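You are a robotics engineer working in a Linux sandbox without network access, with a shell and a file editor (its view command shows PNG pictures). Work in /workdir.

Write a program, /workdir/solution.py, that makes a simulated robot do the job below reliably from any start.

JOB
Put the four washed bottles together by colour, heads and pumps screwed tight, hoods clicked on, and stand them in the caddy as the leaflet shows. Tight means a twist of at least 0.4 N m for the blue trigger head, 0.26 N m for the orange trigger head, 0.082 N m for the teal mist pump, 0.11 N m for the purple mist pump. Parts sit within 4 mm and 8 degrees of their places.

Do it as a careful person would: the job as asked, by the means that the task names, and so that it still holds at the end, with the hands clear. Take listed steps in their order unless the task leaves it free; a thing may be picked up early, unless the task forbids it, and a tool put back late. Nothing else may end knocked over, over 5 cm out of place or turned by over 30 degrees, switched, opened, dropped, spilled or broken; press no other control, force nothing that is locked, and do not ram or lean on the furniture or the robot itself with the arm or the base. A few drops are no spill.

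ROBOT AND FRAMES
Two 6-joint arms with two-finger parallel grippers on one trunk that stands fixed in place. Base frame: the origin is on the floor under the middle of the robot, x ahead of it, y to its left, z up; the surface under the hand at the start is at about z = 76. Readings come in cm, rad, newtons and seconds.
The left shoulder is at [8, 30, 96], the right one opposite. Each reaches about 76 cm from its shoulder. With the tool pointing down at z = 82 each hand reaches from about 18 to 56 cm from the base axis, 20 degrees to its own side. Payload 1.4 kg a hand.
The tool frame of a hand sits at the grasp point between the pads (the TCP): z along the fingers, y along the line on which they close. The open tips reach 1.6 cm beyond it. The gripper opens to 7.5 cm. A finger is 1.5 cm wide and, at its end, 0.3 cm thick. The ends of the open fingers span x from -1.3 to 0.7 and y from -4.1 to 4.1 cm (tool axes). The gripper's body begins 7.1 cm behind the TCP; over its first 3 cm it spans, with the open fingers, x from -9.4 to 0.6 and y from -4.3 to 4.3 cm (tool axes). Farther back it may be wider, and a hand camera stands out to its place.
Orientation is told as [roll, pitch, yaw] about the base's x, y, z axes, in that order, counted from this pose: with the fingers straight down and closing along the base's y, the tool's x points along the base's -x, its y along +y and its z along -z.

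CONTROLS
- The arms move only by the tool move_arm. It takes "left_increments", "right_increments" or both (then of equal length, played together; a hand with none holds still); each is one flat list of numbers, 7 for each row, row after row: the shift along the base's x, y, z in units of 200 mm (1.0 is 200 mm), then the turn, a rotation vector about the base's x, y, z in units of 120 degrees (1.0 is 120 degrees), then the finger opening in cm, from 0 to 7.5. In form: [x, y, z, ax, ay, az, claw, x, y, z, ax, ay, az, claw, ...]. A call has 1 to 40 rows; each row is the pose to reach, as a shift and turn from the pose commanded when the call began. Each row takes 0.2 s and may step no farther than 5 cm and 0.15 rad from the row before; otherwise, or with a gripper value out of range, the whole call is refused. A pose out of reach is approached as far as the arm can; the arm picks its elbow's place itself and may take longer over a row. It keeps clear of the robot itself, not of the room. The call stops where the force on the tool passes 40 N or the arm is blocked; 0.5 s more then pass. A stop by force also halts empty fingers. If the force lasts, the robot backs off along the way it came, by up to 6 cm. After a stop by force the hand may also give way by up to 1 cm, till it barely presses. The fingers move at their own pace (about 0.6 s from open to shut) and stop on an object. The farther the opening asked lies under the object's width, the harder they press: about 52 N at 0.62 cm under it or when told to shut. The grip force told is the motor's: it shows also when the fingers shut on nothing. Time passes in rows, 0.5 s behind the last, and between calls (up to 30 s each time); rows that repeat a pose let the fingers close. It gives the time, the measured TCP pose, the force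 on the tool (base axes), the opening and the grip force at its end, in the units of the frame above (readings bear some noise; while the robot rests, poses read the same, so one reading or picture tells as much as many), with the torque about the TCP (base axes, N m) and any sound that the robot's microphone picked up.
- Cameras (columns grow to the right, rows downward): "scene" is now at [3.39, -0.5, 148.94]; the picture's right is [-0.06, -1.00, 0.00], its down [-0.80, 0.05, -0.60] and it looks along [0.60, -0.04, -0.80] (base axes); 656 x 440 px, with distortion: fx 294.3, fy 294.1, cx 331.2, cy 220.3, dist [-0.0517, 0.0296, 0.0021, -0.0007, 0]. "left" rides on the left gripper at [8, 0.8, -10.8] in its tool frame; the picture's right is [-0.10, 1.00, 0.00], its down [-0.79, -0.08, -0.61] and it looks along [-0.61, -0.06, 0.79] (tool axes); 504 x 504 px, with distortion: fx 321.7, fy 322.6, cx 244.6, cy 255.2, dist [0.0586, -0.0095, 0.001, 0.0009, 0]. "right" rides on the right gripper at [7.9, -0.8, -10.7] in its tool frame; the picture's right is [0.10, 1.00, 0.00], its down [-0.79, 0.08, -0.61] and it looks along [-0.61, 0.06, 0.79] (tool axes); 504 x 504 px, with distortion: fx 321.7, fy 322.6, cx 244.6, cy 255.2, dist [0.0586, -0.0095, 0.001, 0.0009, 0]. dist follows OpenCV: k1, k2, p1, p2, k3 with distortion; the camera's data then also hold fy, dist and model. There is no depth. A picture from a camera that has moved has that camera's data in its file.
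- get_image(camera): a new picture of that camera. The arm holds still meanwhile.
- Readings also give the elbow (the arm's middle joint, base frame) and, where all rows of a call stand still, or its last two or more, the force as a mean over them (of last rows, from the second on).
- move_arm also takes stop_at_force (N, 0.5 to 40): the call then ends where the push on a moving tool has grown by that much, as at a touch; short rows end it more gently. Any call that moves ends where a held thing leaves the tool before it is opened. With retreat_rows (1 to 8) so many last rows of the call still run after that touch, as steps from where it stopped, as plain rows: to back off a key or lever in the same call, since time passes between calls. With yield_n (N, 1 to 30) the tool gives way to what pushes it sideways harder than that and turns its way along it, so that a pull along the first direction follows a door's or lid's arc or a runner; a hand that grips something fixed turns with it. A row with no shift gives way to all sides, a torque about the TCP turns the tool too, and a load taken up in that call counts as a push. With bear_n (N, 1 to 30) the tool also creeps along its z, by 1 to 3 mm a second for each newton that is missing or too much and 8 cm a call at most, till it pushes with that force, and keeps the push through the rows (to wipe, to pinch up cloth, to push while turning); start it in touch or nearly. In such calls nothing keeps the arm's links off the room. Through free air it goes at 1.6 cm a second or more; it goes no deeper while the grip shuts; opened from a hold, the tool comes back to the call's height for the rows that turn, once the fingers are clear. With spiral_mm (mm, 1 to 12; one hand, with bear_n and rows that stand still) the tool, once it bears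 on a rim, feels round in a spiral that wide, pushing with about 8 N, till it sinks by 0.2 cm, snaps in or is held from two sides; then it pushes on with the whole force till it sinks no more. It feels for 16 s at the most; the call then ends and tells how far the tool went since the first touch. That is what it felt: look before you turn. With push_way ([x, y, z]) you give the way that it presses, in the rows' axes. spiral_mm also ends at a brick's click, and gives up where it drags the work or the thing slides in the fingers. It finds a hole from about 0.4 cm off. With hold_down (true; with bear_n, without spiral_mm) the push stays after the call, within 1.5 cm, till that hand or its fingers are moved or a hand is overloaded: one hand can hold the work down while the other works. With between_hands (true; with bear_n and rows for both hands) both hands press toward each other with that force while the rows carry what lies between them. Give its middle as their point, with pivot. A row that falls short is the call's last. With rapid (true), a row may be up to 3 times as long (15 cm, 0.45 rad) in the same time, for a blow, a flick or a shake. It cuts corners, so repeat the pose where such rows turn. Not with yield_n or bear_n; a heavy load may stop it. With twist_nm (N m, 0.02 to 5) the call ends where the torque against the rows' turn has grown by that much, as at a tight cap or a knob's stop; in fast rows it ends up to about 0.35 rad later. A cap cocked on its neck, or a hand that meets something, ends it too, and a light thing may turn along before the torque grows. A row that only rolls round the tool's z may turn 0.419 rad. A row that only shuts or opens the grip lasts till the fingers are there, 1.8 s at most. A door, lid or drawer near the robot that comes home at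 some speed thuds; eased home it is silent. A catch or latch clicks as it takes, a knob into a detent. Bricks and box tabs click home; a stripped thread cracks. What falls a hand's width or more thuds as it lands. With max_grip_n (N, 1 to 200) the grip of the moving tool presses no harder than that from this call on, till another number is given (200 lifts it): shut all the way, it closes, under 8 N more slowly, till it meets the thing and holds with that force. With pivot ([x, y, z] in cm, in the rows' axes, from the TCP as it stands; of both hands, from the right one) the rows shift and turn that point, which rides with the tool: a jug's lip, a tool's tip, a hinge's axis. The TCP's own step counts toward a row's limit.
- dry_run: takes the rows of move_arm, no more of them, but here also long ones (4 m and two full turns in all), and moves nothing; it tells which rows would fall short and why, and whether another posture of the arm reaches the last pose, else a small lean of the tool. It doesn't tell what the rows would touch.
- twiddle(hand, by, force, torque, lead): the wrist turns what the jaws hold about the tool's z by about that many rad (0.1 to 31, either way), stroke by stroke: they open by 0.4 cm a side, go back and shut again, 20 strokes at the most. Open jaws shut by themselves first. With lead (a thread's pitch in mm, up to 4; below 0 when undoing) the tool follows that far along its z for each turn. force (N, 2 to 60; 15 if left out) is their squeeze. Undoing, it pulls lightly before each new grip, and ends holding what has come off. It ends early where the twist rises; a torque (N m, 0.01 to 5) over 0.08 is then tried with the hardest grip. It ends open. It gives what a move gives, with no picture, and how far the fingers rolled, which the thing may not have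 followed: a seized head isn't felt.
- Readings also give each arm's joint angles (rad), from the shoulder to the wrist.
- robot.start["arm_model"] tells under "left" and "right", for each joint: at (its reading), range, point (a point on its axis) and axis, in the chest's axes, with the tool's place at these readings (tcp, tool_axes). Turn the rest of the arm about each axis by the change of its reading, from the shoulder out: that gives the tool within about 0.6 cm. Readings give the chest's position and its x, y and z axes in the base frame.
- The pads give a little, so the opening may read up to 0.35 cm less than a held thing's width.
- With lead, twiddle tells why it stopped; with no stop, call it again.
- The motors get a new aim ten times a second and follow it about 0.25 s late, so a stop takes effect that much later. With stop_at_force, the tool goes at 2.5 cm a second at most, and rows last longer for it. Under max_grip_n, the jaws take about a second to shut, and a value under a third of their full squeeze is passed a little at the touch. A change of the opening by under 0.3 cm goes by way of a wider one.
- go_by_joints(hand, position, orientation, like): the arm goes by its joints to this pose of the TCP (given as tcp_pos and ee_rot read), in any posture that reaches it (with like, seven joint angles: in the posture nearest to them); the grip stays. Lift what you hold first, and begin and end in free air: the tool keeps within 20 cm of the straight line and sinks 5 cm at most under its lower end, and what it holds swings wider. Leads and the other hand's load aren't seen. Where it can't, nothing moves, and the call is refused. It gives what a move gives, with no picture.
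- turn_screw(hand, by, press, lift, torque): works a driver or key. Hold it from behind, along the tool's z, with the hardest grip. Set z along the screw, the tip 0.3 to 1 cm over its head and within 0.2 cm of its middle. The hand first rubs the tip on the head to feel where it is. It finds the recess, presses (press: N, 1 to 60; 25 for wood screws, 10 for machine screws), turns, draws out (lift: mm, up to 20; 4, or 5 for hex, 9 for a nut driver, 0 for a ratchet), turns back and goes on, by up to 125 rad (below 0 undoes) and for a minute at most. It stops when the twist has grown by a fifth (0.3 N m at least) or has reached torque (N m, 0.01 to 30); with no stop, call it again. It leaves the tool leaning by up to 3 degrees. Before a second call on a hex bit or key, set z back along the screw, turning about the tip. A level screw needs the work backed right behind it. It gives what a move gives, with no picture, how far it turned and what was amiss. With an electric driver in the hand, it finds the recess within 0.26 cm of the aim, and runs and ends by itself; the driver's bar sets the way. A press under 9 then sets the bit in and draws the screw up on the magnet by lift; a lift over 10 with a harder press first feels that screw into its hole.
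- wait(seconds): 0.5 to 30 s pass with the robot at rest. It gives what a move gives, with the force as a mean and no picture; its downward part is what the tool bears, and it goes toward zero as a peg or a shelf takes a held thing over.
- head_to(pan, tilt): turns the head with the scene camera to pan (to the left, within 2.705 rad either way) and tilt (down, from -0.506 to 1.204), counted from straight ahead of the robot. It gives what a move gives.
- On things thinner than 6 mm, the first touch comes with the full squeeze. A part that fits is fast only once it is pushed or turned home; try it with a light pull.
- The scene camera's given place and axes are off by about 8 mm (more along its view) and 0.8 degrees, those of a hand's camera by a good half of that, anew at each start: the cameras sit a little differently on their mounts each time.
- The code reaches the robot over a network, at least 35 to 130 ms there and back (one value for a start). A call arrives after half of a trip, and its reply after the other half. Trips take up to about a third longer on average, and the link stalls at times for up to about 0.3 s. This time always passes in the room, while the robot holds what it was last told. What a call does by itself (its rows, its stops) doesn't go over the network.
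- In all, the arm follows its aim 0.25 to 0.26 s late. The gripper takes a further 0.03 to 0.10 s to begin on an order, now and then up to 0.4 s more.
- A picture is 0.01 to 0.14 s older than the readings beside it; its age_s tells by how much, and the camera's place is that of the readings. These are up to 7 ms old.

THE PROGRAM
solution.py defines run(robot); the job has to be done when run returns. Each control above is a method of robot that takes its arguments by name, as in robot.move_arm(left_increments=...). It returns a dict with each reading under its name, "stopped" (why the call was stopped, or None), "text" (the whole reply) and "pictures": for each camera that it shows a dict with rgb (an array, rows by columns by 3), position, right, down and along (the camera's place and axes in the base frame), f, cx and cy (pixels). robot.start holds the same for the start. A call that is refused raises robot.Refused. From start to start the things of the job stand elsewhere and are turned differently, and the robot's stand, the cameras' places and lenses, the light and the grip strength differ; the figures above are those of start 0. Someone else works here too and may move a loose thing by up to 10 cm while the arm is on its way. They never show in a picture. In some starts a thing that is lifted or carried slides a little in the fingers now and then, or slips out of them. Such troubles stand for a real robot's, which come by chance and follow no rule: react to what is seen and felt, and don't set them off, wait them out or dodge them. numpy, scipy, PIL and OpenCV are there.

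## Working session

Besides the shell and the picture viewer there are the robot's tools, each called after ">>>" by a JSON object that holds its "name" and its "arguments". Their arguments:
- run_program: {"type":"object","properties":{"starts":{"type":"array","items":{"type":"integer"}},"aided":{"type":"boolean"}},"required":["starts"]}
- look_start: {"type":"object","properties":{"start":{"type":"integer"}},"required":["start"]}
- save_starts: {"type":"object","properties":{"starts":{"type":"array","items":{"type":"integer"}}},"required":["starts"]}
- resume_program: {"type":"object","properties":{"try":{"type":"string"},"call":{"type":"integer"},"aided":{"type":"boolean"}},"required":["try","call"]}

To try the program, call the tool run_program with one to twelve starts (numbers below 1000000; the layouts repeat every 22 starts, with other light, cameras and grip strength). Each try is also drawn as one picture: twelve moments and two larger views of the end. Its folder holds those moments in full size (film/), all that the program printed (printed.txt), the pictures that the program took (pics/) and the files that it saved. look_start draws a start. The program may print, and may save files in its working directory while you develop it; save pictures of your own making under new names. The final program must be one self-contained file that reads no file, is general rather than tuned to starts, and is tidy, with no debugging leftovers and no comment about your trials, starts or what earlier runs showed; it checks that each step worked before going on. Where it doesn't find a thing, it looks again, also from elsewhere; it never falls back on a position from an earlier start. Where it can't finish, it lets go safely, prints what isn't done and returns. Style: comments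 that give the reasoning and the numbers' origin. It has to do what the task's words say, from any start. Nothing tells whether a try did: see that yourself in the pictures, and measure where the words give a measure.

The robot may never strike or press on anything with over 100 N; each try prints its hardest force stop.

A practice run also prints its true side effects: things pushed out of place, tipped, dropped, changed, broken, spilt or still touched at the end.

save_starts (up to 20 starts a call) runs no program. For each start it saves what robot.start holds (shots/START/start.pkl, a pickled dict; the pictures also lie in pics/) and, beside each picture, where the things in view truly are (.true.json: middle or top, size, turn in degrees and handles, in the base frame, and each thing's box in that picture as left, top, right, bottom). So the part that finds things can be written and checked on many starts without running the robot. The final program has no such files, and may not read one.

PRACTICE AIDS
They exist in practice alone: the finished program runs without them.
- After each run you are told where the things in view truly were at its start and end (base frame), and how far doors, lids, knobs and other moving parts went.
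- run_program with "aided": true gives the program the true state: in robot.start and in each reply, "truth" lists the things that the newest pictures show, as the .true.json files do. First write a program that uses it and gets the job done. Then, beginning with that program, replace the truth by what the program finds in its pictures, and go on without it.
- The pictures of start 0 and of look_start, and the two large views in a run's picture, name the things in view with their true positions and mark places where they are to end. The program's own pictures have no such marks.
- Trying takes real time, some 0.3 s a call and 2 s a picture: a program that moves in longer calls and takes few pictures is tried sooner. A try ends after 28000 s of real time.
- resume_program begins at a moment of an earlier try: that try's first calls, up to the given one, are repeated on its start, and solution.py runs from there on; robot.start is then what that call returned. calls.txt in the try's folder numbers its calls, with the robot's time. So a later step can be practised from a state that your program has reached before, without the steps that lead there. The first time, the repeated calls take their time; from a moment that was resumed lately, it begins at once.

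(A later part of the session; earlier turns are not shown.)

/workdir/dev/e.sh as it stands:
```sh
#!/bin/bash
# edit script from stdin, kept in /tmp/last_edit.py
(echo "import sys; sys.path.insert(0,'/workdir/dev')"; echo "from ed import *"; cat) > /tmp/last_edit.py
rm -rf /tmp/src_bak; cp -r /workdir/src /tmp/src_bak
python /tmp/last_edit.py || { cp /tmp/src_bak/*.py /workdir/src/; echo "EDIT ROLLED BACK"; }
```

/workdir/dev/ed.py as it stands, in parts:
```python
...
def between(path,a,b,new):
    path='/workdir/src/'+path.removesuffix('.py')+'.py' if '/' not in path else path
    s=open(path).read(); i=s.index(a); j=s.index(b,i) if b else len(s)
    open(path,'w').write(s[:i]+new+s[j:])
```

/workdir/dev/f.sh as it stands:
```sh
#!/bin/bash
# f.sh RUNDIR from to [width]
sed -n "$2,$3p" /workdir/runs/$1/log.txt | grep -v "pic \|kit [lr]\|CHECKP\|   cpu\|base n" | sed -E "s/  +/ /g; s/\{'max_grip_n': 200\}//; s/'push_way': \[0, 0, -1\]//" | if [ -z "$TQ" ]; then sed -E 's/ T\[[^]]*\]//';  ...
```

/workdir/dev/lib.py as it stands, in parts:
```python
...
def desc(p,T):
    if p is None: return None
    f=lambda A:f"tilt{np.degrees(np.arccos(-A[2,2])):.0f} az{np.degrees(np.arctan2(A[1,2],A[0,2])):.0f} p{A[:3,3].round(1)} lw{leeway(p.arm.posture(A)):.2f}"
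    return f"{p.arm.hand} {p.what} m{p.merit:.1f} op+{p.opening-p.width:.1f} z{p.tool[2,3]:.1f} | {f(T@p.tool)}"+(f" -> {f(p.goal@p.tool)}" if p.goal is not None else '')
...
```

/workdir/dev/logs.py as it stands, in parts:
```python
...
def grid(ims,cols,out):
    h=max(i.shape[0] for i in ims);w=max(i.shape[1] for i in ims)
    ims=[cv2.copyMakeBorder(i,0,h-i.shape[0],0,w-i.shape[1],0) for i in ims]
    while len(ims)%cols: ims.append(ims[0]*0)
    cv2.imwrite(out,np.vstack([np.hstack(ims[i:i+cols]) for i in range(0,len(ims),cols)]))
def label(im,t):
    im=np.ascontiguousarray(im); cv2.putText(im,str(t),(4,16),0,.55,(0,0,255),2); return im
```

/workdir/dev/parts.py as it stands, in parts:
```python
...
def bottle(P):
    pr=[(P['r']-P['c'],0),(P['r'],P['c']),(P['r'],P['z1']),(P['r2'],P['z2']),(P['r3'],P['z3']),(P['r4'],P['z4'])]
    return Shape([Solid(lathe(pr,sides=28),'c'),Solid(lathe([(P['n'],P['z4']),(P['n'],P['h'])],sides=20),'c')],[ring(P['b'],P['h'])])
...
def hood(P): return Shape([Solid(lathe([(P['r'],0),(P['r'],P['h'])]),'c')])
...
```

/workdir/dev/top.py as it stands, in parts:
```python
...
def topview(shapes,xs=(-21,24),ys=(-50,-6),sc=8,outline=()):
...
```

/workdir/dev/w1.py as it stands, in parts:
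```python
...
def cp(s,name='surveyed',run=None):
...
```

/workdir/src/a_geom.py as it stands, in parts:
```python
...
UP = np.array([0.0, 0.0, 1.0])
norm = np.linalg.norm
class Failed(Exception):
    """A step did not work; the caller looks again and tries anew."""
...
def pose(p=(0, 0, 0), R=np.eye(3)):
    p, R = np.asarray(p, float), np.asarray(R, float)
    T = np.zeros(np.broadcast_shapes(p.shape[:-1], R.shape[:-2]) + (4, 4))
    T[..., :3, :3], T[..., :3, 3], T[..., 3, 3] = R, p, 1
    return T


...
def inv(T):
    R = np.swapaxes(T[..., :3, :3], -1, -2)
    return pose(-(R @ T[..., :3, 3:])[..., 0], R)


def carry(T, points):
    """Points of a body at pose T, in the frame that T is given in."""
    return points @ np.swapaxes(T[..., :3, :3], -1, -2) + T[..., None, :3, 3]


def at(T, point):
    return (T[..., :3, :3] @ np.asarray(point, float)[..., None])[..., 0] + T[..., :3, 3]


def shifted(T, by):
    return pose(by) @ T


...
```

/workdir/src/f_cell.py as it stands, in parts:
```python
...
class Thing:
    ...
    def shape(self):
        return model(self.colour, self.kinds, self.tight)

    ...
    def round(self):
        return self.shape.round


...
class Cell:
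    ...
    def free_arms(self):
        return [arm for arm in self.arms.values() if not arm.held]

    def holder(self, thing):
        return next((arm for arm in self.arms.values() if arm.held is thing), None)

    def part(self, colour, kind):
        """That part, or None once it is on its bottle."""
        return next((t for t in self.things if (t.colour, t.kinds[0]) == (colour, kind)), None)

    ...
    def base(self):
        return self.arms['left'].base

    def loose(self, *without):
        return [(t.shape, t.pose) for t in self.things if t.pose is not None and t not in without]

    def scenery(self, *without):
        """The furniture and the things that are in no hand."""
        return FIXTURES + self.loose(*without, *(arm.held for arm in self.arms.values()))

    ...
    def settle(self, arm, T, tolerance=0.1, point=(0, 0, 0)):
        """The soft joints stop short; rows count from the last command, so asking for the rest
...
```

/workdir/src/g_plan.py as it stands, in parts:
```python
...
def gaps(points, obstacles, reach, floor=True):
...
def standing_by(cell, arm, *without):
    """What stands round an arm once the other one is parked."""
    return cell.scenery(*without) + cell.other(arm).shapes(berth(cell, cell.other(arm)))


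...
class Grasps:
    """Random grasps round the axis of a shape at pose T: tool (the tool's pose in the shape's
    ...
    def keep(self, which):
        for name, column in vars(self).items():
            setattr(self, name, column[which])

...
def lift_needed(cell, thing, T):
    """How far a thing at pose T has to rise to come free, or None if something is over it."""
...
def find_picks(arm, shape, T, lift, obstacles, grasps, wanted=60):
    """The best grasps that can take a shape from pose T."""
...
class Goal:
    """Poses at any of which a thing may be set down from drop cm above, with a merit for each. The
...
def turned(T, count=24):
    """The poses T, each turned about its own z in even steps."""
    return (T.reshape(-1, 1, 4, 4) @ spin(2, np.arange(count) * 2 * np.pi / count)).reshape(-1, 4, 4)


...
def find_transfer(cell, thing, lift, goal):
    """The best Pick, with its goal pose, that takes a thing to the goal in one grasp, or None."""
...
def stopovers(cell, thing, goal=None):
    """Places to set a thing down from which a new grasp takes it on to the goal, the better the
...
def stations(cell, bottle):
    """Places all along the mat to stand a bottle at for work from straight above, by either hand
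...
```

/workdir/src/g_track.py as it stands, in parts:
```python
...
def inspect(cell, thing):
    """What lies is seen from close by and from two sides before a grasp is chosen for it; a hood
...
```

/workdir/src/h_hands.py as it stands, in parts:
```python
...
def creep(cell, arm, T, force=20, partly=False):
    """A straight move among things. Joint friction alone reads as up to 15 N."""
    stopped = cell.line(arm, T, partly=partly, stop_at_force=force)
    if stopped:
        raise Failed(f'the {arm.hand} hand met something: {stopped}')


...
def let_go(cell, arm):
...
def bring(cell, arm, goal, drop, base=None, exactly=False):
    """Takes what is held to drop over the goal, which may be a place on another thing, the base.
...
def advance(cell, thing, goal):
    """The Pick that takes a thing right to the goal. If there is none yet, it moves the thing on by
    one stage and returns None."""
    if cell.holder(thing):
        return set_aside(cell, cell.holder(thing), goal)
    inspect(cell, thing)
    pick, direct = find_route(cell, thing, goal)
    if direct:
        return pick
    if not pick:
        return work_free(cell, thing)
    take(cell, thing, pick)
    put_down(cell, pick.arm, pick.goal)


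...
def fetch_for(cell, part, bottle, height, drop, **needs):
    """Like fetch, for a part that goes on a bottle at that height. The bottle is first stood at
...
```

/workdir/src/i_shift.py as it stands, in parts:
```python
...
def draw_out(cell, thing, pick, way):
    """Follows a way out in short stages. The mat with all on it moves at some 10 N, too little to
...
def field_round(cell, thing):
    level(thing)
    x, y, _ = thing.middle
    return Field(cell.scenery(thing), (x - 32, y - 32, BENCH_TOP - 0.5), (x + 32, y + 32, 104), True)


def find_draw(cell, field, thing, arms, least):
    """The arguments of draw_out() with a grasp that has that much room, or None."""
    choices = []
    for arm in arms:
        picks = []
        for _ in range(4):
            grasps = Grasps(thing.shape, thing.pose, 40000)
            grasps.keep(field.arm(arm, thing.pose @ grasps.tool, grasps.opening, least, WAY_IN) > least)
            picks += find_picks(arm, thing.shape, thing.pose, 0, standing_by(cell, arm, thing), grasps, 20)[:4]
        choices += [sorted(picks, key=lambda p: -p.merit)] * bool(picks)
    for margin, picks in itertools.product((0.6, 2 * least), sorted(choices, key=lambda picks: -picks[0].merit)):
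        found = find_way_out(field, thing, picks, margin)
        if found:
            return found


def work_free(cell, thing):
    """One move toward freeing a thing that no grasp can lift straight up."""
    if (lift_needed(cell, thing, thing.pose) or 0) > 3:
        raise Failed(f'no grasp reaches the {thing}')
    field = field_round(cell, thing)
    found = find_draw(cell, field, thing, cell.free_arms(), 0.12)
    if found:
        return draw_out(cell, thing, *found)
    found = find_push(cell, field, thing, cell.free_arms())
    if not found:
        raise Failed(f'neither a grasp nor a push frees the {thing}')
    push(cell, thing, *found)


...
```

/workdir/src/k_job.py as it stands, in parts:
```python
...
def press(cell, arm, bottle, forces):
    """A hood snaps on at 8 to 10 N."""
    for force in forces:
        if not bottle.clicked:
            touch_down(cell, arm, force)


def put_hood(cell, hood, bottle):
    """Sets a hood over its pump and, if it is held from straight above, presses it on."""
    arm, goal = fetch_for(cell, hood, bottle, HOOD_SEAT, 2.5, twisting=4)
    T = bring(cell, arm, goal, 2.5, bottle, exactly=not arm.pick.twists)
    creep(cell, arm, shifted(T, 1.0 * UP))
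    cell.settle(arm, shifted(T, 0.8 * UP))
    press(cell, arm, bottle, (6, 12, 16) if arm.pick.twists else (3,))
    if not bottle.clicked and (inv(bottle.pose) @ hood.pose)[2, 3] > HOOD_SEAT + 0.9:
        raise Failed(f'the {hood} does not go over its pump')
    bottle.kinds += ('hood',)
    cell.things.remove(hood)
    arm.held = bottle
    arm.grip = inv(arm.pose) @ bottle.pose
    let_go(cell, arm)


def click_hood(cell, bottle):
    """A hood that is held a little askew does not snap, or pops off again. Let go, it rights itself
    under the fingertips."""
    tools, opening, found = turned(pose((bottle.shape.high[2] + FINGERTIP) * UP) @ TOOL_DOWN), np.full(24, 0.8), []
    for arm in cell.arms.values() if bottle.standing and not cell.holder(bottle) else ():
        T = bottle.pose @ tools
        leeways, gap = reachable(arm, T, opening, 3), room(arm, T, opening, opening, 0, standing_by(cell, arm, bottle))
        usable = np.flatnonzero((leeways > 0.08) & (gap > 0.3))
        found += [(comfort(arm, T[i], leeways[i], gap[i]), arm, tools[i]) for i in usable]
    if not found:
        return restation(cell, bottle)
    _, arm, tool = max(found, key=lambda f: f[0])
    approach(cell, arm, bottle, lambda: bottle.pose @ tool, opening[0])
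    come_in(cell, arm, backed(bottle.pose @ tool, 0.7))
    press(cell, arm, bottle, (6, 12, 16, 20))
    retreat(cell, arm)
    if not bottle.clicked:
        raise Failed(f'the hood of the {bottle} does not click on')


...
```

```bash
cd /workdir; cat dev/w5.py dev/top.py; grep -n "CHECKPOINT\|STEP" runs/030_start66/log.txt | sed -n 20,44p; for r in 020_start0 026_start22 020_start3 027_start47 021_start10 029_start54 022_start16 029_start60; do echo == $r; grep "PUSH\|FAILED\|OUTLOOK\|PICK orange head\|STEP screw the [bo]" runs/$r/log.txt | cut -c1-150; done
```

```text
# offline: free every thing that has no route
from w1 import *
import lib
def fix(cell):
    for t in cell.things: t.missing=False
    for a in cell.arms.values(): a.pick=a.refuge=None; a.q=PARKED.copy(); a.locate()
    cell.wary=False; cell.heard=''
    return cell
class Done(Exception): pass
T0=[0]
def fake_draw(cell,thing,pick,way):
    print('   DRAW',desc(pick,thing.pose),'way',[(T[:3,3]-(thing.pose@pick.tool)[:3,3]).round(1).tolist()+[round(np.degrees(norm(rotvec(T[:3,:3]@(thing.pose@pick.tool)[:3,:3].T))))] for T in way],f'{time.time()-T0[0]:.0f}s'); raise Done
def fake_push(cell,thing,arm,T,stroke,out):
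    d=out@inv(thing.pose)
    print('   PUSH',arm.hand,'tip',at(T,[0,0,1.4]).round(1),'z',T[:3,2],'stroke',stroke[:2].round(1),'->',at(out,thing.shape.centre).round(1),f'turn{np.degrees(np.arctan2(d[1,0],d[0,0])):.0f}',f'{time.time()-T0[0]:.0f}s')
    thing.pose=out
lib.draw_out,lib.push=fake_draw,fake_push
def finish(cell,c):
    b=cell.part(c,'body')
    for t in [t for t in cell.things if t.colour==c and t is not b]: b.kinds+=t.kinds; cell.things.remove(t)
    b.tight=True; b.pose=place_in_caddy(b)
def upto(s,colour):
    cell=fix(cp(int(s))[0])
    for c in CLOSURE:
        if c[0]==colour[0]: return cell
        finish(cell,c)
def free(cell,t,s):
    for k in range(7):
        T0[0]=time.time()
        lift=lift_needed(cell,t,t.pose)
        if lift and find_transfer(cell,t,lift,stopovers(cell,t)):
            if k: print('   free')
            break
        if not k: print(s,t,t.middle.round(1),t.pose[:3,2],flush=True)
        try: work_free(cell,t)
        except Done: break
        except Failed as e: print('   FAILED',e,f'{time.time()-T0[0]:.0f}s'); break
if __name__=='__main__':
  for a in sys.argv[1:]:
    s,*cs=a.split(':')
    for c in CLOSURE:
        if cs and c[0] not in cs[0]: continue
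        cell=upto(s,c)
        for t in cell.things:
            if t.colour==c and not t.standing: free(cell,t,s)
from w1 import *
COL={'blue':(220,120,40),'orange':(30,130,240),'teal':(150,170,20),'purple':(200,60,150),'white':(245,245,245),'tube':(200,200,200),'leg':(40,40,40),'dark':(60,60,60),'':(90,90,90)}
def topview(shapes,xs=(-21,24),ys=(-50,-6),sc=8,outline=()):
    W,H=int((ys[1]-ys[0])*sc),int((xs[1]-xs[0])*sc); im=np.full((H,W,3),(110,130,150),np.uint8)
    px=lambda p:np.c_[(ys[1]-p[:,1])*sc,(xs[1]-p[:,0])*sc].round().astype(np.int32)
    cv2.fillConvexPoly(im,cv2.convexHull(px(MAT.corners)),(70,90,120))
    sol=[(carry(T,s.corners),s.paint) for sh,T in shapes for s in sh.solids]
    for c,p in sorted(sol,key=lambda a:a[0][:,2].mean()):
        h=cv2.convexHull(px(c))
        if p=='grey' or c[:,2].max()>100: cv2.polylines(im,[h],True,(255,255,0),1)
        else: cv2.fillConvexPoly(im,h,COL.get(p,(150,150,150))); cv2.polylines(im,[h],True,(0,0,0),1)
    for sh,T in outline:
        for s in sh.solids: cv2.polylines(im,[cv2.convexHull(px(carry(T,s.corners)))],True,(0,255,0),1)
    return im
if __name__=='__main__':
    ims=[]
    for s in map(int,sys.argv[1:]):
        cell,run=cp(s); ims.append(label(topview(FURNITURE+[(TRAY,TRAY_POSE)]+cell.loose(),(-9,19),(-48,-8),8),f'{s} cx{-cell.base[0,3]:.0f} cy{-cell.base[1,3]:.0f}'))
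    grid(ims,4,'/workdir/v/a.png')
490:CHECKPOINT s9 call 267
527:   STEP put the purple hood on
529:CHECKPOINT s10 call 294
568:CHECKPOINT f3 call 319
578:   STEP put the purple hood on
580:CHECKPOINT s11 call 324
583:CHECKPOINT f4 call 324
584:   STEP put the purple hood on
586:CHECKPOINT s12 call 324
589:CHECKPOINT f5 call 324
590:   STEP screw the blue head on
592:CHECKPOINT s13 call 324
681:   STEP screw the blue head on
683:CHECKPOINT s14 call 383
735:   STEP screw the blue head on
737:CHECKPOINT s15 call 404
776:   STEP tighten the blue head
778:CHECKPOINT s16 call 430
846:   STEP stand the blue bottle in the caddy
848:CHECKPOINT s17 call 475
927:   STEP screw the orange head on
929:CHECKPOINT s18 call 518
938:CHECKPOINT f6 call 522
939:   STEP screw the orange head on
941:CHECKPOINT s19 call 522
== 020_start0
== 026_start22
   STEP screw the blue head on
   OUTLOOK 16.68799155842951 13.799689617336632 1
   PUSH orange head right [ 14.6  -36.1   78.24] [ 0.56  0.38 -0.74] [-2.29  4.45  0.  ] [  6.94 -29.94  78.56] [ 0.88 -0.47  0.04]
   STEP screw the blue head on
   OUTLOOK 12.010987900567867 11.73887136733181 1
   PUSH orange head right [ 10.24 -36.13  77.76] [ 0.42  0.32 -0.85] [0.04 3.   0.  ] [  5.87 -29.65  78.6 ] [ 0.96 -0.29  0.01]
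   STEP screw the blue head on
   OUTLOOK 9.969593345732843 9.003864843143305 1
   PUSH orange head right [  9.13 -31.1   79.35] [ 0.73  0.01 -0.68] [-4.48  2.23  0.  ] [  2.39 -28.35  78.65] [ 0.94 -0.26 -0.21]
   STEP screw the blue head on
   OUTLOOK 7.392334552620546 7.811008073757387 5
   PUSH orange head right [  7.89 -23.48  77.24] [ 0.65  0.21 -0.72] [-1.7  -1.06  0.  ] [  2.02 -29.16  78.77] [ 0.97 -0.08 -0.22]
   STEP screw the blue head on
   OUTLOOK 7.860990504124356 9.016917274496109 12
   PUSH orange head right [  8.99 -30.14  78.42] [ 0.6  -0.22 -0.77] [-2.9   0.76  0.  ] [  0.25 -28.76  78.36] [ 0.99 -0.13 -0.01]
   STEP screw the blue head on
   OUTLOOK 5.309795371088177 6.133336083647457 9
   PUSH orange head right [  0.5  -28.04  79.37] [ 0.11 -0.26 -0.96] [ 1.65 -2.5   0.  ] [  2.06 -30.15  78.58] [ 0.96  0.19 -0.21]
   STEP screw the blue head on
   OUTLOOK 5.13850182893082 6.514005017539981 14
   PUSH orange head right [  5.53 -29.2   79.12] [ 0.58  0.44 -0.68] [-3.29  2.28  0.  ] [ -0.57 -28.23  78.5 ] [ 0.97 -0.16 -0.19]
   STEP screw the blue head on
   OUTLOOK 5.693527082100235 6.241924563927943 6
   PUSH orange head right [  2.89 -25.9   78.02] [ 0.42  0.04 -0.91] [ 0.01 -6.    0.  ] [  0.9  -29.39  78.99] [ 0.65 -0.73 -0.22]
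   STEP screw the blue head on
   STEP screw the blue head on
   STEP screw the blue head on
   STEP screw the orange head on
   PICK orange head right nozzle m2.7 op+0.6 z4.7 | tilt35 az57 p[ -0.7 -36.4  78.6] lw0.75
   FAILED the orange head is not where it was
   STEP screw the orange head on
   PICK orange head left tube m16.9 op+0.9 z-3.5 | tilt59 az-81 p[-12.6  14.9  85.3] lw0.27 -> tilt24 az-40 p[-10.8  25.2  79.3] lw0.66
   PICK orange head right collar m14.3 op+0.9 z1.2 | tilt40 az89 p[-9.3 20.7 78.9] lw0.33 -> tilt65 az50 p[-14.  -32.5  88.7] lw0.30
   STEP screw the orange head on
   STEP screw the orange head on
   PICK orange head right shroud m6.1 op+2.2 z4.1 | tilt0 az57 p[-13.8 -32.   91.7] lw0.40
== 020_start3
== 027_start47
   FAILED the tube of the purple pump missed the neck
   STEP screw the blue head on
   OUTLOOK 14.80187478845807 12.39972158549267 1
   PUSH orange head right [ 12.97 -35.97  78.41] [ 0.26 -0.33 -0.91] [-0.85  6.95  0.  ] [  6.63 -28.39  78.32] [ 0.97 -0.25 -0.03]
   STEP screw the blue head on
   STEP screw the blue head on
   STEP screw the orange head on
   OUTLOOK 8.237316196824636 inf 2
   FAILED neither a grasp nor a push frees the orange head
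   STEP screw the orange head on
   PICK orange head right tube m1.7 op+0.6 z-5.0 | tilt72 az44 p[  1.6 -28.3  79.9] lw0.16
   PICK orange head left collar m17.1 op+2.2 z0.9 | tilt23 az-83 p[-8.7  1.  79.9] lw0.71 -> tilt67 az53 p[-10.9  33.2  88.6] lw0.29
   STEP screw the orange head on
   PICK orange head left shroud m6.5 op+2.2 z4.0 | tilt0 az8 p[-10.6  33.7  91.7] lw0.47
== 021_start10
== 029_start54
   STEP screw the blue head on
   FAILED the left arm cannot go straight there
   STEP screw the blue head on
   STEP screw the blue head on
   STEP screw the orange head on
   PICK orange head right nozzle m4.1 op+1.4 z4.7 | tilt38 az15 p[  8.2 -41.6  79.7] lw0.63
   FAILED the orange head is not where it was
   STEP screw the orange head on
   PICK orange head right collar m14.7 op+0.6 z0.5 | tilt32 az82 p[-11.1  -6.7  78.8] lw0.77 -> tilt71 az52 p[-13.6 -31.8  88. ] lw0.21
   STEP screw the orange head on
   PICK orange head right shroud m6.0 op+2.2 z4.0 | tilt1 az117 p[-13.2 -31.5  91.6] lw0.36
== 022_start16
== 029_start60
   STEP screw the blue head on
   FAILED the blue body slipped in the fingers
   STEP screw the blue head on
   OUTLOOK 18.369883412189093 16.290090141910742 1
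   PUSH orange head right [ 10.78 -41.52  78.75] [ 0.52  0.37 -0.77] [1.76 4.68 0.  ] [  9.07 -33.    78.28] [ 0.7  -0.69  0.16]
   FAILED the blue head is nowhere to be seen
   FAILED the blue head is nowhere to be seen
   STEP screw the orange head on
   PICK orange head right nozzle m3.4 op+2.2 z4.7 | tilt43 az46 p[  8.6 -39.9  79.8] lw0.73
   PICK orange head right collar m17.5 op+2.2 z1.4 | tilt5 az112 p[-11.4 -10.7  79.7] lw0.86 -> tilt72 az-48 p[-14.1 -23.1  89. ] lw0.24
   STEP screw the orange head on
   PICK orange head right shroud m6.5 op+2.2 z4.1 | tilt0 az133 p[-13.6 -23.8  91.7] lw0.48
   FAILED the blue head is nowhere to be seen
   FAILED the blue head is nowhere to be seen
   FAILED the blue head is nowhere to be seen
```

```bash
cd /workdir; nproc; dev/e.sh <<'E'
sub('i_shift','''def find_draw(cell, field, thing, arms, least):
    """The arguments of draw_out() with a grasp that has that much room, or None."""
    choices = []
''','''def find_draw(cell, field, thing, arms, firmly=False):
    """The arguments of draw_out(), or None. Firmly means with more room, and not by a tube, on
    which a head swings about."""
    choices, least = [], 0.25 if firmly else 0.12
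''')
sub('i_shift',"""            grasps.keep(field.arm(arm, thing.pose @ grasps.tool, grasps.opening, least, WAY_IN) > least)
""","""            grasps.keep((grasps.what != 'tube') | (not firmly))
            grasps.keep(field.arm(arm, thing.pose @ grasps.tool, grasps.opening, least, WAY_IN) > least)
""")
sub('i_shift',"find_draw(cell, field, thing, cell.free_arms(), 0.12)","find_draw(cell, field, thing, cell.free_arms())")
sub('i_shift',"""        field = field_round(cell, thing)
        if not find_draw(cell, field, thing, cell.arms.values(), 0.25):
            inspect(cell, thing)
""","""        inspect(cell, thing)
        field = field_round(cell, thing)
        if not find_draw(cell, field, thing, cell.arms.values(), firmly=True):
""")
between('k_job','def put_hood','def click_hood','''def on_pump(hood, bottle):
    off = at(inv(bottle.pose), hood.middle) - HOOD_SEAT * UP - hood.shape.centre
    return bottle.standing and norm(off[:2]) < 0.6 and abs(off[2]) < 0.9


def put_hood(cell, hood, bottle):
    """Sets a hood over its pump and, if it is held from straight above, presses it on."""
    arm = cell.holder(hood)
    if arm or not on_pump(hood, bottle):  # one that slips out on its way down may land there by itself
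        arm, goal = fetch_for(cell, hood, bottle, HOOD_SEAT, 2.5, twisting=4)
        T = bring(cell, arm, goal, 2.5, bottle, exactly=not arm.pick.twists)
        creep(cell, arm, shifted(T, 1.0 * UP))
        cell.settle(arm, shifted(T, 0.8 * UP))
        press(cell, arm, bottle, (6, 12, 16) if arm.pick.twists else (3,))
        if not (bottle.clicked or on_pump(hood, bottle)):
            raise Failed(f'the {hood} does not go over its pump')
    bottle.kinds += ('hood',)
    cell.things.remove(hood)
    if arm:
        arm.held, arm.grip = bottle, inv(arm.pose) @ bottle.pose
        let_go(cell, arm)


''')
E
grep -n "centre" src/a_geom.py | head; grep -n "STEP\|FAILED\|BUG\|PUSH\|HOOK\|OUTLOOK\|CHECKPOINT" runs/030_start63/log.txt | cut -c1-170 | sed -n '20,200p'
```

```text
2
132:def ring(radius, z, centre=(0, 0), sides=20):
134:    return np.c_[centre[0] + radius * np.cos(a), centre[1] + radius * np.sin(a), np.full(sides, z)]
137:def lathe(profile, centre=(0, 0), sides=20):
138:    return np.vstack([ring(r, z, centre, sides) for r, z in profile])
148:    centres = itertools.product((xs[0] + corner, xs[1] - corner), (ys[0] + corner, ys[1] - corner))
149:    return np.vstack([ring(corner, z, c, 12) for c in centres for z in zs])
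221:        self.centre = (bulk.min(0) + bulk.max(0)) / 2 * UP
742:CHECKPOINT s10 call 430
778:   STEP tighten the blue head
780:CHECKPOINT s11 call 453
843:   STEP stand the blue bottle in the caddy
845:CHECKPOINT s12 call 496
918:   STEP screw the orange head on
920:CHECKPOINT s13 call 534
989:   HOOK drop orange body [-13.43  -2.68  85.66]
993:   FAILED the orange body slipped in the fingers
994:CHECKPOINT f1 call 578
1003:   STEP screw the orange head on
1005:CHECKPOINT s14 call 584
1162:   STEP screw the orange head on
1164:CHECKPOINT s15 call 689
1165:   OUTLOOK 3.2983392810843695 3.2133729044017727 1
1166:   PUSH orange body right [-14.78 -30.18  78.62] [ 0.73 -0.05 -0.69] [-0.14  5.    0.  ] [-12.67 -23.71  76.6 ] [0. 0. 1.]
1198:   OUTLOOK 3.8482076244203 2.619171593851874 1
1199:   PUSH orange body right [ -9.74 -21.47  78.18] [ 0.7  -0.32 -0.64] [-3.93 -5.8   0.  ] [-13.22 -30.12  76.6 ] [0. 0. 1.]
1234:   OUTLOOK 15.874873734152915 3.433233038009344 1
1235:   PUSH orange body right [-16.9  -27.67  77.88] [ 0.49 -0.4  -0.77] [ 3.95 -0.63  0.  ] [-12.65 -31.09  76.6 ] [-0. -0.  1.]
1254:   OUTLOOK 2.6533949453949437 3.1560601393024106 6
1255:   PUSH orange body right [-16.33 -29.2   77.52] [ 0.67  0.19 -0.72] [ 2.64 -3.01  0.  ] [-11.04 -32.74  76.6 ] [ 0. -0.  1.]
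1293:   FAILED the orange body is not where it was
1294:CHECKPOINT f2 call 763
1306:   STEP screw the orange head on
1308:CHECKPOINT s16 call 770
1342:   STEP tighten the orange head
1344:CHECKPOINT s17 call 791
1348:   HOOK drop orange bottle [-10.32  -5.69  96.69]
1352:   FAILED the orange bottle slipped in the fingers
1353:CHECKPOINT f3 call 797
1365:   STEP tighten the orange head
1367:CHECKPOINT s18 call 804
1427:   OUTLOOK 0.0 inf 19
1428:   FAILED neither a grasp nor a push frees the orange bottle
1429:CHECKPOINT f4 call 840
1430:   STEP tighten the orange head
1432:CHECKPOINT s19 call 840
1433:   OUTLOOK 0.0 inf 19
1434:   FAILED neither a grasp nor a push frees the orange bottle
1435:CHECKPOINT f5 call 840
1436:   STEP tighten the orange head
1438:CHECKPOINT s20 call 840
1439:   OUTLOOK 0.0 inf 17
1440:   FAILED neither a grasp nor a push frees the orange bottle
1441:CHECKPOINT f6 call 840
1442:   STEP tighten the orange head
1444:CHECKPOINT s21 call 840
1445:   OUTLOOK 0.0 inf 22
1446:   FAILED neither a grasp nor a push frees the orange bottle
1447:CHECKPOINT f7 call 840
1448:   STEP tighten the orange head
1450:CHECKPOINT s22 call 840
1451:   OUTLOOK 0.0 inf 19
1452:   FAILED neither a grasp nor a push frees the orange bottle
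1453:CHECKPOINT f8 call 840
1454:   STEP tighten the orange head
1456:CHECKPOINT s23 call 840
1457:   OUTLOOK 0.0 inf 18
1458:   FAILED neither a grasp nor a push frees the orange bottle
1459:CHECKPOINT f9 call 840
1460:   STEP tighten the orange head
1462:CHECKPOINT s24 call 840
1463:   OUTLOOK 0.0 inf 4
1464:   FAILED neither a grasp nor a push frees the orange bottle
1465:CHECKPOINT f10 call 840
```

```bash
cd /workdir; dev/f.sh 030_start63 1003 1166 150 | grep -v "^ #" | tail -42; dev/f.sh 030_start63 1352 1428 170 | grep -v "^ #"; cat > dev/y3.py <<'E'
from top import *
ims=[]
for n in ('s15','s19'):
    cell,_=cp(63,n,'030_start63')
    ims.append(label(topview(FURNITURE+[(TRAY,TRAY_POSE)]+cell.loose(),(-26,19),(-45,20),8),n))
    print(cell.base[:3,3],[(str(t),t.pose[:3,3].round(1),t.pose[:3,2].round(2),bool(cell.holder(t))) for t in cell.things if t.colour=='orange'])
grid(ims,2,'/workdir/v/a.png')
E
cd dev; python y3.py
```

```text
 STEP screw the orange head on
 PICK orange body left neck m3.7 op+2.2 z11.3 | tilt85 az-85 p[-14. -2.2 87.8] lw0.51 -> tilt85 az-67 p[-14.1 -25.6 87.9] lw0.29
 fit133 orange body n78 sup0.96 d[-0. -0.03 0.1 ] r[0. 0.3 0. ] -> [-13.96 -2.69 76.7 ] ax[ 0.01 -0. 1. ] TRUE err[-0.02 -0.09 0.17] tilt0
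 fit134 orange body n142 sup0.91 d[0.01 0. 0.03] r[-0. -0.2 -0. ] -> [-13.89 -2.69 76.63] ax[-0. 0. 1.] TRUE err[-0.01 -0.09 0.11] tilt0
 fit135 orange body n165 sup0.93 d[-0.07 -0.16 0.08] r[-1.5 0.7 -0. ] -> [-14. -3.03 79.53] ax[0.01 0.02 1. ] TRUE err[-0.04 -0.1 0. ] tilt1
 fit136 orange body n165 sup0.91 d[ 0.03 -0.05 0.02] r[-0.3 0.1 0. ] -> [-14.11 -26.16 80.55] ax[0. 0.01 1. ] TRUE err[ 0.1 -0.12 0.12] tilt2
 fit137 orange body n154 sup0.90 d[0.14 0.22 0.06] r[-0.3 -0.6 -0. ] -> [-13.51 -26.28 76.66] ax[-0.01 0.01 1. ] TRUE err[ 0.03 -0.05 0.14] tilt0
 fit138 orange head n91 sup0.94 d[-0.07 0.03 -0.07] r[-0.6 0.3 0.5] -> [-12.2 16.29 82.44] ax[ 0.32 0.92 -0.22] TRUE err[-0.05 -0.13 0.17] tilt103
 fit139 orange head n125 sup0.92 d[ 0.1 -0.08 0.16] r[-0.3 0.1 -0.1] -> [-12.64 16.2 78.72] ax[ 0.33 0.92 -0.21] TRUE err[-0.11 -0.12 0.13] tilt102
 PICK orange head left collar m12.6 op+0.6 z0.5 | tilt15 az-71 p[-12.5 16.8 79. ] lw0.47 -> tilt90 az-66 p[-13.8 -25.8 88.1] lw0.29
 fit140 orange head n286 sup0.99 d[-0. 0.04 0.19] r[ 0.4 -0.2 -0.1] -> [-12.65 16.24 78.72] ax[ 0.33 0.92 -0.2 ] TRUE err[-0.13 -0.08 0.12] tilt102
 fit141 orange head n339 sup0.95 d[-0.01 -0. 0.17] r[0.6 0.3 0. ] -> [-12.65 16.23 78.69] ax[ 0.33 0.92 -0.19] TRUE err[-0.12 -0.1 0.06] tilt102
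 fit142 orange head n321 sup0.98 d[-0.02 -0.01 0.09] r[-0.3 -0.5 -0. ] -> [-12.76 16.24 81.34] ax[ 0.33 0.92 -0.19] TRUE err[-0.03 -0.19 0.12] tilt102
 fit143 orange head n319 sup0.91 d[ 0.02 -0.11 0.15] r[0.5 0.2 0.1] -> [-13.45 -26.31 99.07] ax[-0. -0.01 1. ] TRUE err[-0.02 -0.09 0.3 ] tilt1
 fit144 orange body n67 sup0.96 d[-0.09 0.02 -0. ] r[0.4 0.3 0. ] -> [-13.69 -26.19 76.6 ] ax[ 0.01 -0.01 1. ] TRUE err[-0.06 -0.03 0.07] tilt0
 fit145 orange head n202 sup0.98 d[-0.07 -0.1 -0.06] r[ 0.5 0.4 -0.3] -> [-13.54 -26.38 99.01] ax[ 0. -0.02 1. ] TRUE err[-0.12 -0.15 0.24] tilt1
 COMPARE 1 (0.1, 1.5) [-0.06 -0.08 -0.07 0.44 0.35 -0.25] [0.09 0.08 0.12 0.31 0.3 0.38]
 fit146 orange head n313 sup0.90 d[0.02 0.02 0.05] r[-0.5 -0.4 0.4] -> [-13.6 -26.14 95.75] ax[ 0. -0. 1.] TRUE err[-0.17 -0.24 0.28] tilt1
 fit147 orange head n172 sup0.93 d[ 0. -0.02 0.01] r[ 0.4 -0.4 -0.5] -> [-13.55 -26.33 88.94] ax[-0. -0.01 1. ] TRUE err[-0.12 -0.11 0.17] tilt1
 fit148 orange body n171 sup0.93 d[-0.16 -0. -0.04] r[-1.2 -0.2 0. ] -> [-13.8 -26.35 76.56] ax[-0. 0.02 1. ] TRUE err[-0.22 -0.03 0.03] tilt0
 fit149 orange head n173 sup0.93 d[ 0.05 -0.08 0.02] r[ 0.5 0.2 -0.2] -> [-13.51 -26.39 88.96] ax[ 0. -0.02 1. ] TRUE err[-0.09 -0.15 0.18] tilt1
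 COMPARE 1 (0.1, 1.5) [ 0.04 -0.07 0.01 0.49 0.15 -0.2 ] [0.04 0.05 0.04 0.34 0.35 0.49]
 SEAT [0. 0. 0.] [-0.03 -0.25 11.69]
 SEAT [0.2 0. 0. ] [ 0.15 -0.32 11.76]
 SEAT [-0.1 0.17 0. ] [-0.05 0.09 11.7 ]
 SEAT [-0.1 -0.17 0. ] [-0.21 -0.16 11.74]
 SEAT [-0.2 -0. -0. ] [-0.05 0.03 11.73]
 SEAT [ 0.1 -0.17 -0. ] [-0.18 -0.22 11.2 ]
 fit150 orange head n169 sup0.40 d[-0.31 -0.27 -0.35] r[-1.3 -0.1 -0.9] -> [-14.1 -26.74 87.42] ax[-0.01 0.05 1. ] TRUE err[-0.36 0.17 -0.13] tilt0
 fit151 orange head n160 sup0.58 d[-0.05 -1.1 0.13] r[ -1. -0.2 -10. ] -> [-13.85 -27.56 87.9 ] ax[-0.01 0.05 1. ] TRUE err[-0.17 -0.56 0.34] tilt0
 fit152 orange head n158 sup0.94 d[ 0.02 -1.33 0.28] r[ 0.4 -2.3 -29. ] -> [-13.71 -27.75 88.05] ax[-0.03 0.04 1. ] TRUE err[-0.05 -0.53 0.47] tilt0
 STEP screw the orange head on
 OUTLOOK 3.2983392810843695 3.2133729044017727 1
 PUSH orange body right [-14.78 -30.18 78.62] [ 0.73 -0.05 -0.69] [-0.14 5. 0. ] [-12.67 -23.71 76.6 ] [0. 0. 1.]
 FAILED the orange bottle slipped in the fingers
 orange bottle search 2 [0.7 0.69 0.46]
 orange bottle search 3 [0.93 0.35 0.33]
 STEP tighten the orange head
 fit177 orange bottle n760 sup0.84 d[0. 0.01 0.03] r[ 0.2 -0.2 0.6] -> [-9.54 -3.82 79.19] ax[-0.39 -0.91 0.16] TRUE err[-0.05 -0.14 0.21] tilt81
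 PICK orange bottle right body m6.9 op+2.2 z3.9 | tilt3 az-37 p[-11.1 -7.3 79.6] lw0.75
 fit178 orange bottle n167 sup0.99 d[0. 0.05 0.4 ] r[ 0.5 -0.3 -0.3] -> [-9.49 -3.77 79.57] ax[-0.4 -0.91 0.15] TRUE err[-0.03 -0.09 0.53] tilt81
 fit179 orange bottle n248 sup0.99 d[-0.01 -0.05 0.27] r[-0.6 0.3 -0. ] -> [-9.5 -3.84 79.38] ax[-0.4 -0.9 0.16] TRUE err[-0.04 -0.15 0.41] tilt81
 lag [-0.05 -0.01 0.1 0. 0. -0. ] [-1.6 -0.2 0.6]
 lag [-0.04 -0.1 -0.02 -0. -0. -0. ] [-0.3 -0.7 -0.5]
 lag [ 0.04 -0.12 0.11 -0. -0. 0.01] [ 2.8 1.1 -1.5]
 lag [-0.02 -0.13 -0.12 -0. 0. -0. ] [-3.3 -1.9 -0.3]
 fit180 orange bottle n291 sup0.97 d[-0.04 0.02 -0.09] r[-0.3 -0.1 -0.7] -> [-11.8 1.26 80.49] ax[-0.41 -0.9 0.15] TRUE err[-0.03 -0.12 0.1 ] tilt81
 fit181 orange bottle n293 sup0.97 d[-0. -0.01 0.02] r[-0.4 -0.1 -0. ] -> [-10.24 0.16 84.32] ax[ 0.06 -1. 0.03] TRUE err[-0. -0.2 0.19] tilt89
 fit182 orange bottle n251 sup0.32 d[ 0.42 0.07 -0.27] r[-0.4 0.1 -1.9] -> [-9.6 0.11 80.4 ] ax[ 0.02 -1. 0.03] TRUE err[-0.68 -0.66 1.21] tilt87
 fit183 orange bottle n244 sup0.41 d[ 0.38 -0.3 -0.36] r[-4. -0.6 -0.7] -> [-9.78 -0.29 79.81] ax[ 0.04 -0.99 0.1 ] TRUE err[-0.75 -1.04 0.98] tilt87
 fit184 orange bottle n255 sup0.87 d[ 1.71 0.51 -0.69] r[-5.3 -1.7 14.7] -> [-10.53 0.13 79.28] ax[ 0.3 -0.95 0.12] TRUE err[ 0.04 -0.33 0.6 ] tilt87
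 fit185 orange bottle n793 sup0.73 d[-0.06 0.14 -0.71] r[ 4.2 -0.5 0.1] -> [-10.6 0.32 79.1 ] ax[ 0.3 -0.95 0.06] TRUE err[-0.02 -0.17 0.03] tilt87
 OUTLOOK 0.0 inf 19
 FAILED neither a grasp nor a push frees the orange bottle
[-55.49   9.48   0.  ] [('orange body', array([-13.8, -26.4,  76.6]), array([-0.  ,  0.02,  1.  ]), False), ('orange head', array([-13.7, -27.7,  88. ]), array([-0.03,  0.04,  1.  ]), False)]
[-55.49   9.48   0.  ] [('orange bottle', array([-10.6,   0.3,  79.1]), array([ 0.3 , -0.95,  0.06]), False)]
```

View /workdir/v/a.png

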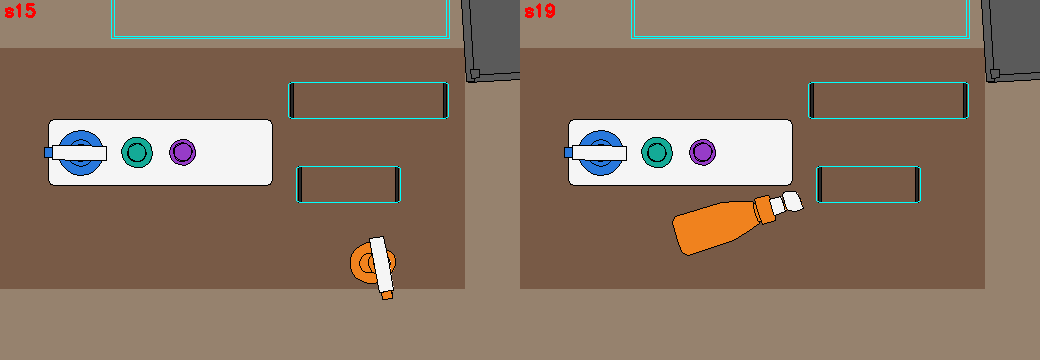

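```bash
cd /workdir; cat > dev/y3.py <<'E'
from top import *
for n in ('s18','s19'):
    cell,_=cp(63,n,'030_start63'); t=cell.part('orange','body')
    print(n,t.pose.round(2),'lift',lift_needed(cell,t,t.pose))
    skin=carry(t.pose,t.shape.skin(.4)); g=gaps(skin,cell.scenery(t),3,False); print('gap',g.min(),skin[g.argmin()],'lowest',skin[:,2].min())
    for h,arm in cell.arms.items():
        gr=Grasps(t.shape,t.pose,30000); p=find_picks(arm,t.shape,t.pose,3,standing_by(cell,arm,t),gr); print(h,len(p),[desc(a,t.pose) for a in p[:2]])
    poses,_,st=stations(cell,t); goal=Goal(turned(poses[0]),3)
    for k in range(3):
        p=find_transfer(cell,t,3,goal); print(k,len(goal.poses),p and desc(p,t.pose)); goal=stopovers(cell,t,goal)
E
cd dev; python y3.py
```

```text
s18 [[-0.08  0.91 -0.4  -9.47]
 [-0.14 -0.41 -0.9  -3.86]
 [-0.99 -0.01  0.16 79.12]
 [ 0.    0.    0.    1.  ]] lift 3.0
gap 3.0 [-9.63 -4.15 77.12] lowest 76.67814394534628
left 123 ['left body m5.1 op+1.4 z3.2 | tilt31 az-61 p[-10.9  -6.7  79.9] lw0.34', 'left body m5.0 op+2.2 z1.8 | tilt32 az-75 p[-10.3  -5.4  79.9] lw0.37']
right 87 ['right body m6.8 op+2.2 z5.0 | tilt27 az-66 p[-11.5  -8.2  80.2] lw0.70', 'right body m6.8 op+2.2 z5.5 | tilt12 az-92 p[-11.7  -8.7  80.5] lw0.61']
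0 24 right shroud m11.2 op+2.2 z15.1 | tilt16 az69 p[-15.5 -17.5  81.7] lw0.96 -> tilt65 az77 p[-13.9 -15.8  91.7] lw0.31
1 189 right collar m22.7 op+2.2 z11.5 | tilt19 az64 p[-14.1 -14.2  80.9] lw0.98 -> tilt62 az-48 p[-12.1  -9.9  88.1] lw0.31
2 215 right shroud m22.3 op+2.2 z15.6 | tilt49 az67 p[-15.7 -17.9  82. ] lw0.55 -> tilt32 az52 p[-13.6 -13.9  92.2] lw0.91
s19 [[ -0.11   0.95   0.3  -10.6 ]
 [ -0.09   0.29  -0.95   0.32]
 [ -0.99  -0.14   0.06  79.1 ]
 [  0.     0.     0.     1.  ]] lift 3.0
gap 1.056248581458882 [ -4.99 -14.03  80.75] lowest 75.3928151322471
left 120 ['left body m5.6 op+2.2 z1.8 | tilt32 az-74 p[-10.   -1.4  79.2] lw0.40', 'left body m5.5 op+2.2 z1.6 | tilt27 az-65 p[-10.1  -1.2  79.7] lw0.33']
right 78 ['right body m6.9 op+2.2 z3.3 | tilt35 az-64 p[-9.7 -2.8 79.8] lw0.56', 'right body m6.9 op+2.2 z4.2 | tilt26 az-78 p[-9.3 -3.7 79.7] lw0.48']
0 24 right collar m10.3 op+0.9 z11.5 | tilt18 az108 p[ -7.1 -10.6  80.1] lw0.34 -> tilt68 az-59 p[-14.1 -10.8  88.1] lw0.25
1 133 right collar m21.0 op+0.9 z11.9 | tilt23 az69 p[ -7.  -11.   79.8] lw0.31 -> tilt69 az81 p[-12.   -5.2  88.5] lw0.22
2 231 right collar m21.7 op+0.9 z11.3 | tilt20 az97 p[ -7.2 -10.4  79.7] lw0.32 -> tilt67 az78 p[-12.3  -8.6  87.9] lw0.26
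```

```bash
cd /workdir; dev/e.sh <<'E'
sub('h_hands',"poses[min(stays, len(poses) - 1)]","poses[min(int(stays), len(poses) - 1)]")
sub('j_screw',"""    \"\"\"Whether a collar rests on a bottle's neck or on its lip, with the tube inside.\"\"\"""","""    \"\"\"Whether a collar rests on a bottle's neck or on its lip, with the tube inside. Nothing else
    holds it up there, so it counts even if the bottle has slid a little since it was seen.\"\"\"""")
sub('j_screw',"norm(T[:2, 3]) < 0.8 and","norm(T[:2, 3]) < 2 and")
E
grep -n "\[stays\|stays\]" src/*.py; dev/f.sh 030_start65 55 75 200; echo; dev/f.sh 030_start64 890 945 170
```

```text
 #27 t58.7 r n3 p[45.48, -24.62, 86.49] F[-0.3, -0.5, 0.9] o3.71/0.1 {'stop_at_force': 20} 
 #28 t59.7 r n2 p[45.48, -24.58, 86.27] F[-0.9, 0.1, 0.1] o3.71/0.0 
 #29 t60.7 r n2 p[45.49, -24.6, 86.29] F[4.0, 0.8, 1.5] o3.71/0.0 
 #30 t61.6 r n1 p[45.43, -24.66, 86.28] F[-1.4, -1.0, -0.4] o2.27/60.5  
 #31 t65.3 r n8 p[45.54, -24.56, 93.97] F[-1.3, 0.3, -0.5] o2.27/59.3 {'stop_at_force': 25} 
 fit3 teal pump n152 sup0.98 d[-0.02 0.13 0. ] r[-0.3 0.3 0. ] -> [ -3.94 -19.9 92.19] ax[ 0. -0.01 1. ] TRUE err[0.05 0.01 0.19] tilt0
 fit4 teal pump n143 sup0.78 d[ 0.01 -0.04 0.01] r[1.6 0.2 0.1] -> [ -3.97 -18.84 92.76] ax[ 0.03 -0.71 0.7 ] TRUE err[-0.02 2.33 1.29] tilt0
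 fit5 teal pump n145 sup0.79 d[ 0.03 -0.1 0.12] r[1.5 0.1 0. ] -> [ -3.96 -18.91 92.87] ax[ 0.03 -0.71 0.71] TRUE err[-0. 2.26 1.4 ] tilt0
 HOOK swivel teal pump True [ -1.02 -0.02 -0.67 -0.03 -44.44 -0. ]
 #34 t68.8 r n10 p[36.23, -5.2, 95.43] F[-2.4, -1.0, -2.5] o2.27/60.2 
 fit6 teal pump n149 sup0.97 d[-0.03 0.03 -0.07] r[-0.3 -0.3 0. ] -> [-13.03 -1.26 93.55] ax[0. 0.01 1. ] TRUE err[ 0.07 -0.08 0.15] tilt1
 #36 t73.7 l n19 p[38.51, 7.4, 99.58] F[-2.7, 0.4, 1.4] o7.49/0.1 
 fit7 teal body n180 sup1.00 d[-0.02 -0.02 0.06] r[ 0. -0. 0.] -> [-13.01 -1.49 76.66] ax[-0. -0. 1.] TRUE err[-0.02 0.01 0.09] tilt0

 fit118 blue bottle n522 sup0.92 d[-0. 0.03 -0. ] r[-0.2 -0.1 0.2] -> [-0.06 10.49 81.51] ax[ 0. -0. 1.] TRUE err[11.86 20.68 1.99] tilt0
 #522 t907.7 r n22 p[55.24, -1.08, 94.25] F[-7.8, -0.2, -0.4] o3.92/0.1 
 fit119 blue bottle n523 sup0.93 d[ 0.05 -0.07 -0.01] r[-0.1 -0.1 0.1] -> [-0.05 10.44 81.45] ax[ 0. -0. 1.] TRUE err[11.86 20.63 1.92] tilt0
 COMPARE 1 (0.1, 1.5) [ 0.04 -0.06 -0.01 -0.07 -0.16 0.13] [0.04 0.04 0.04 0.26 0.28 0.27]
 #524 t909.0 l n2 p[54.67, 9.58, 92.65] F[-7.6, 2.2, -2.0] o3.26/53.9 
 #525 t909.9 l n2 p[54.83, 9.54, 92.67] F[-4.2, 1.8, -1.9] o3.26/53.8 
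 #526 t910.9 l n2 p[54.68, 9.75, 92.38] F[5.0, -1.7, 0.6] o3.26/53.4 
 #527 t911.9 l n2 p[54.66, 9.68, 92.63] F[0.8, -0.4, -1.2] o3.26/54.1 
 #528 t913.3 l n4 p[54.6, 9.64, 91.93] F[-6.0, 3.1, -1.6] o3.26/53.9 {'stop_at_force': 12} ["stopped in row 3 (left hand): the force on the tool changed by as much as was
 #529 t914.7 l n4 p[54.68, 9.72, 91.63] F[0.0, 1.7, 7.0] o3.26/54.3 {'bear_n': 4, } 
 #530 t931.5 l n4 p[54.78, 9.73, 91.48] F[-5.5, 3.6, 8.6] o3.26/53.8 {'bear_n': 10, , 'spiral_mm': 4} ['the left tool went since the first touch: [0.13, 0.04, -0.02]'] 
 SPIRAL [ 0.12 10. 79.69]
 #531 t932.8 l n4 p[54.81, 9.66, 91.58] F[0.2, 2.7, 8.5] o3.26/54.1 {'bear_n': 4, } 
 fit120 blue bottle n523 sup0.92 d[-0.04 0.08 0. ] r[-0.2 0.3 -0.3] -> [ 0.09 10.13 79.95] ax[0. 0.01 1. ] TRUE err[12. 20.4 0.43] tilt0
 fit121 blue bottle n527 sup0.93 d[ 0. 0.01 -0.02] r[0.1 0.1 0.1] -> [ 0.07 10.14 79.94] ax[0. 0.01 1. ] TRUE err[12. 20.41 0.41] tilt0
 COMPARE 1 (0.1, 1.5) [ 0. 0.01 -0.01 0.07 0.1 0.11] [0.04 0.04 0.04 0.26 0.28 0.27]
 FAILED the blue bottle does not go into its hole
 #534 t934.7 l n3 p[54.69, 9.58, 92.65] F[-4.3, 1.0, -1.9] o3.26/54.0 {'stop_at_force': 25} 
 STEP stand the blue bottle in the caddy
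 #535 t939.7 r n22 p[25.78, -54.83, 107.69] F[1.4, -1.9, 3.0] o3.92/0.1 
 #536 t940.7 l n2 p[54.73, 9.54, 93.02] F[0.3, -0.8, -1.0] o3.26/53.9 
 fit122 blue bottle n527 sup0.92 d[-0. 0. 0.02] r[ 0.2 -0.1 -0.2] -> [ 0.03 10.2 81.26] ax[-0. -0.01 1. ] TRUE err[11.91 20.35 1.74] tilt0
 #538 t947.0 r n26 p[54.53, -5.56, 95.12] F[-6.8, -0.3, 0.1] o3.92/0.1 
 #539 t948.4 r n3 p[51.71, 2.08, 93.85] F[-5.9, -1.6, 0.2] o3.92/0.1 
 fit123 blue bottle n527 sup0.91 d[-0.04 -0.05 -0.17] r[0.1 0.1 0.1] -> [ 0.03 10.14 81.16] ax[-0. -0.01 1. ] TRUE err[11.92 20.29 1.63] tilt0
 COMPARE 1 (0.1, 1.5) [-0.03 -0.04 -0.15 0.07 0.14 0.11] [0.04 0.04 0.04 0.26 0.28 0.27]
 #541 t949.6 l n2 p[54.65, 9.66, 92.74] F[5.1, -1.4, 0.5] o3.26/54.1 
 #542 t950.8 l n2 p[54.71, 9.65, 92.72] F[9.3, -2.4, 0.7] o3.26/54.1 
 #543 t951.8 l n2 p[54.75, 9.71, 92.69] F[9.8, -3.0, 1.2] o3.26/53.9 
 #544 t953.4 l n4 p[54.62, 9.71, 91.83] F[-6.4, 1.9, -0.9] o3.26/53.8 {'stop_at_force': 12} ["stopped in row 3 (left hand): the force on the tool changed by as much as wa
 #545 t954.8 l n4 p[54.59, 9.66, 90.51] F[3.5, -0.7, 0.9] o3.26/53.7 {'bear_n': 4, } 
 #546 t972.6 l n4 p[54.6, 9.63, 89.23] F[4.4, 0.4, 11.0] o3.26/54.1 {'bear_n': 10, , 'spiral_mm': 4} ['the left tool went since the first touch: [0.06, 0.02, 0.02]'] 
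```

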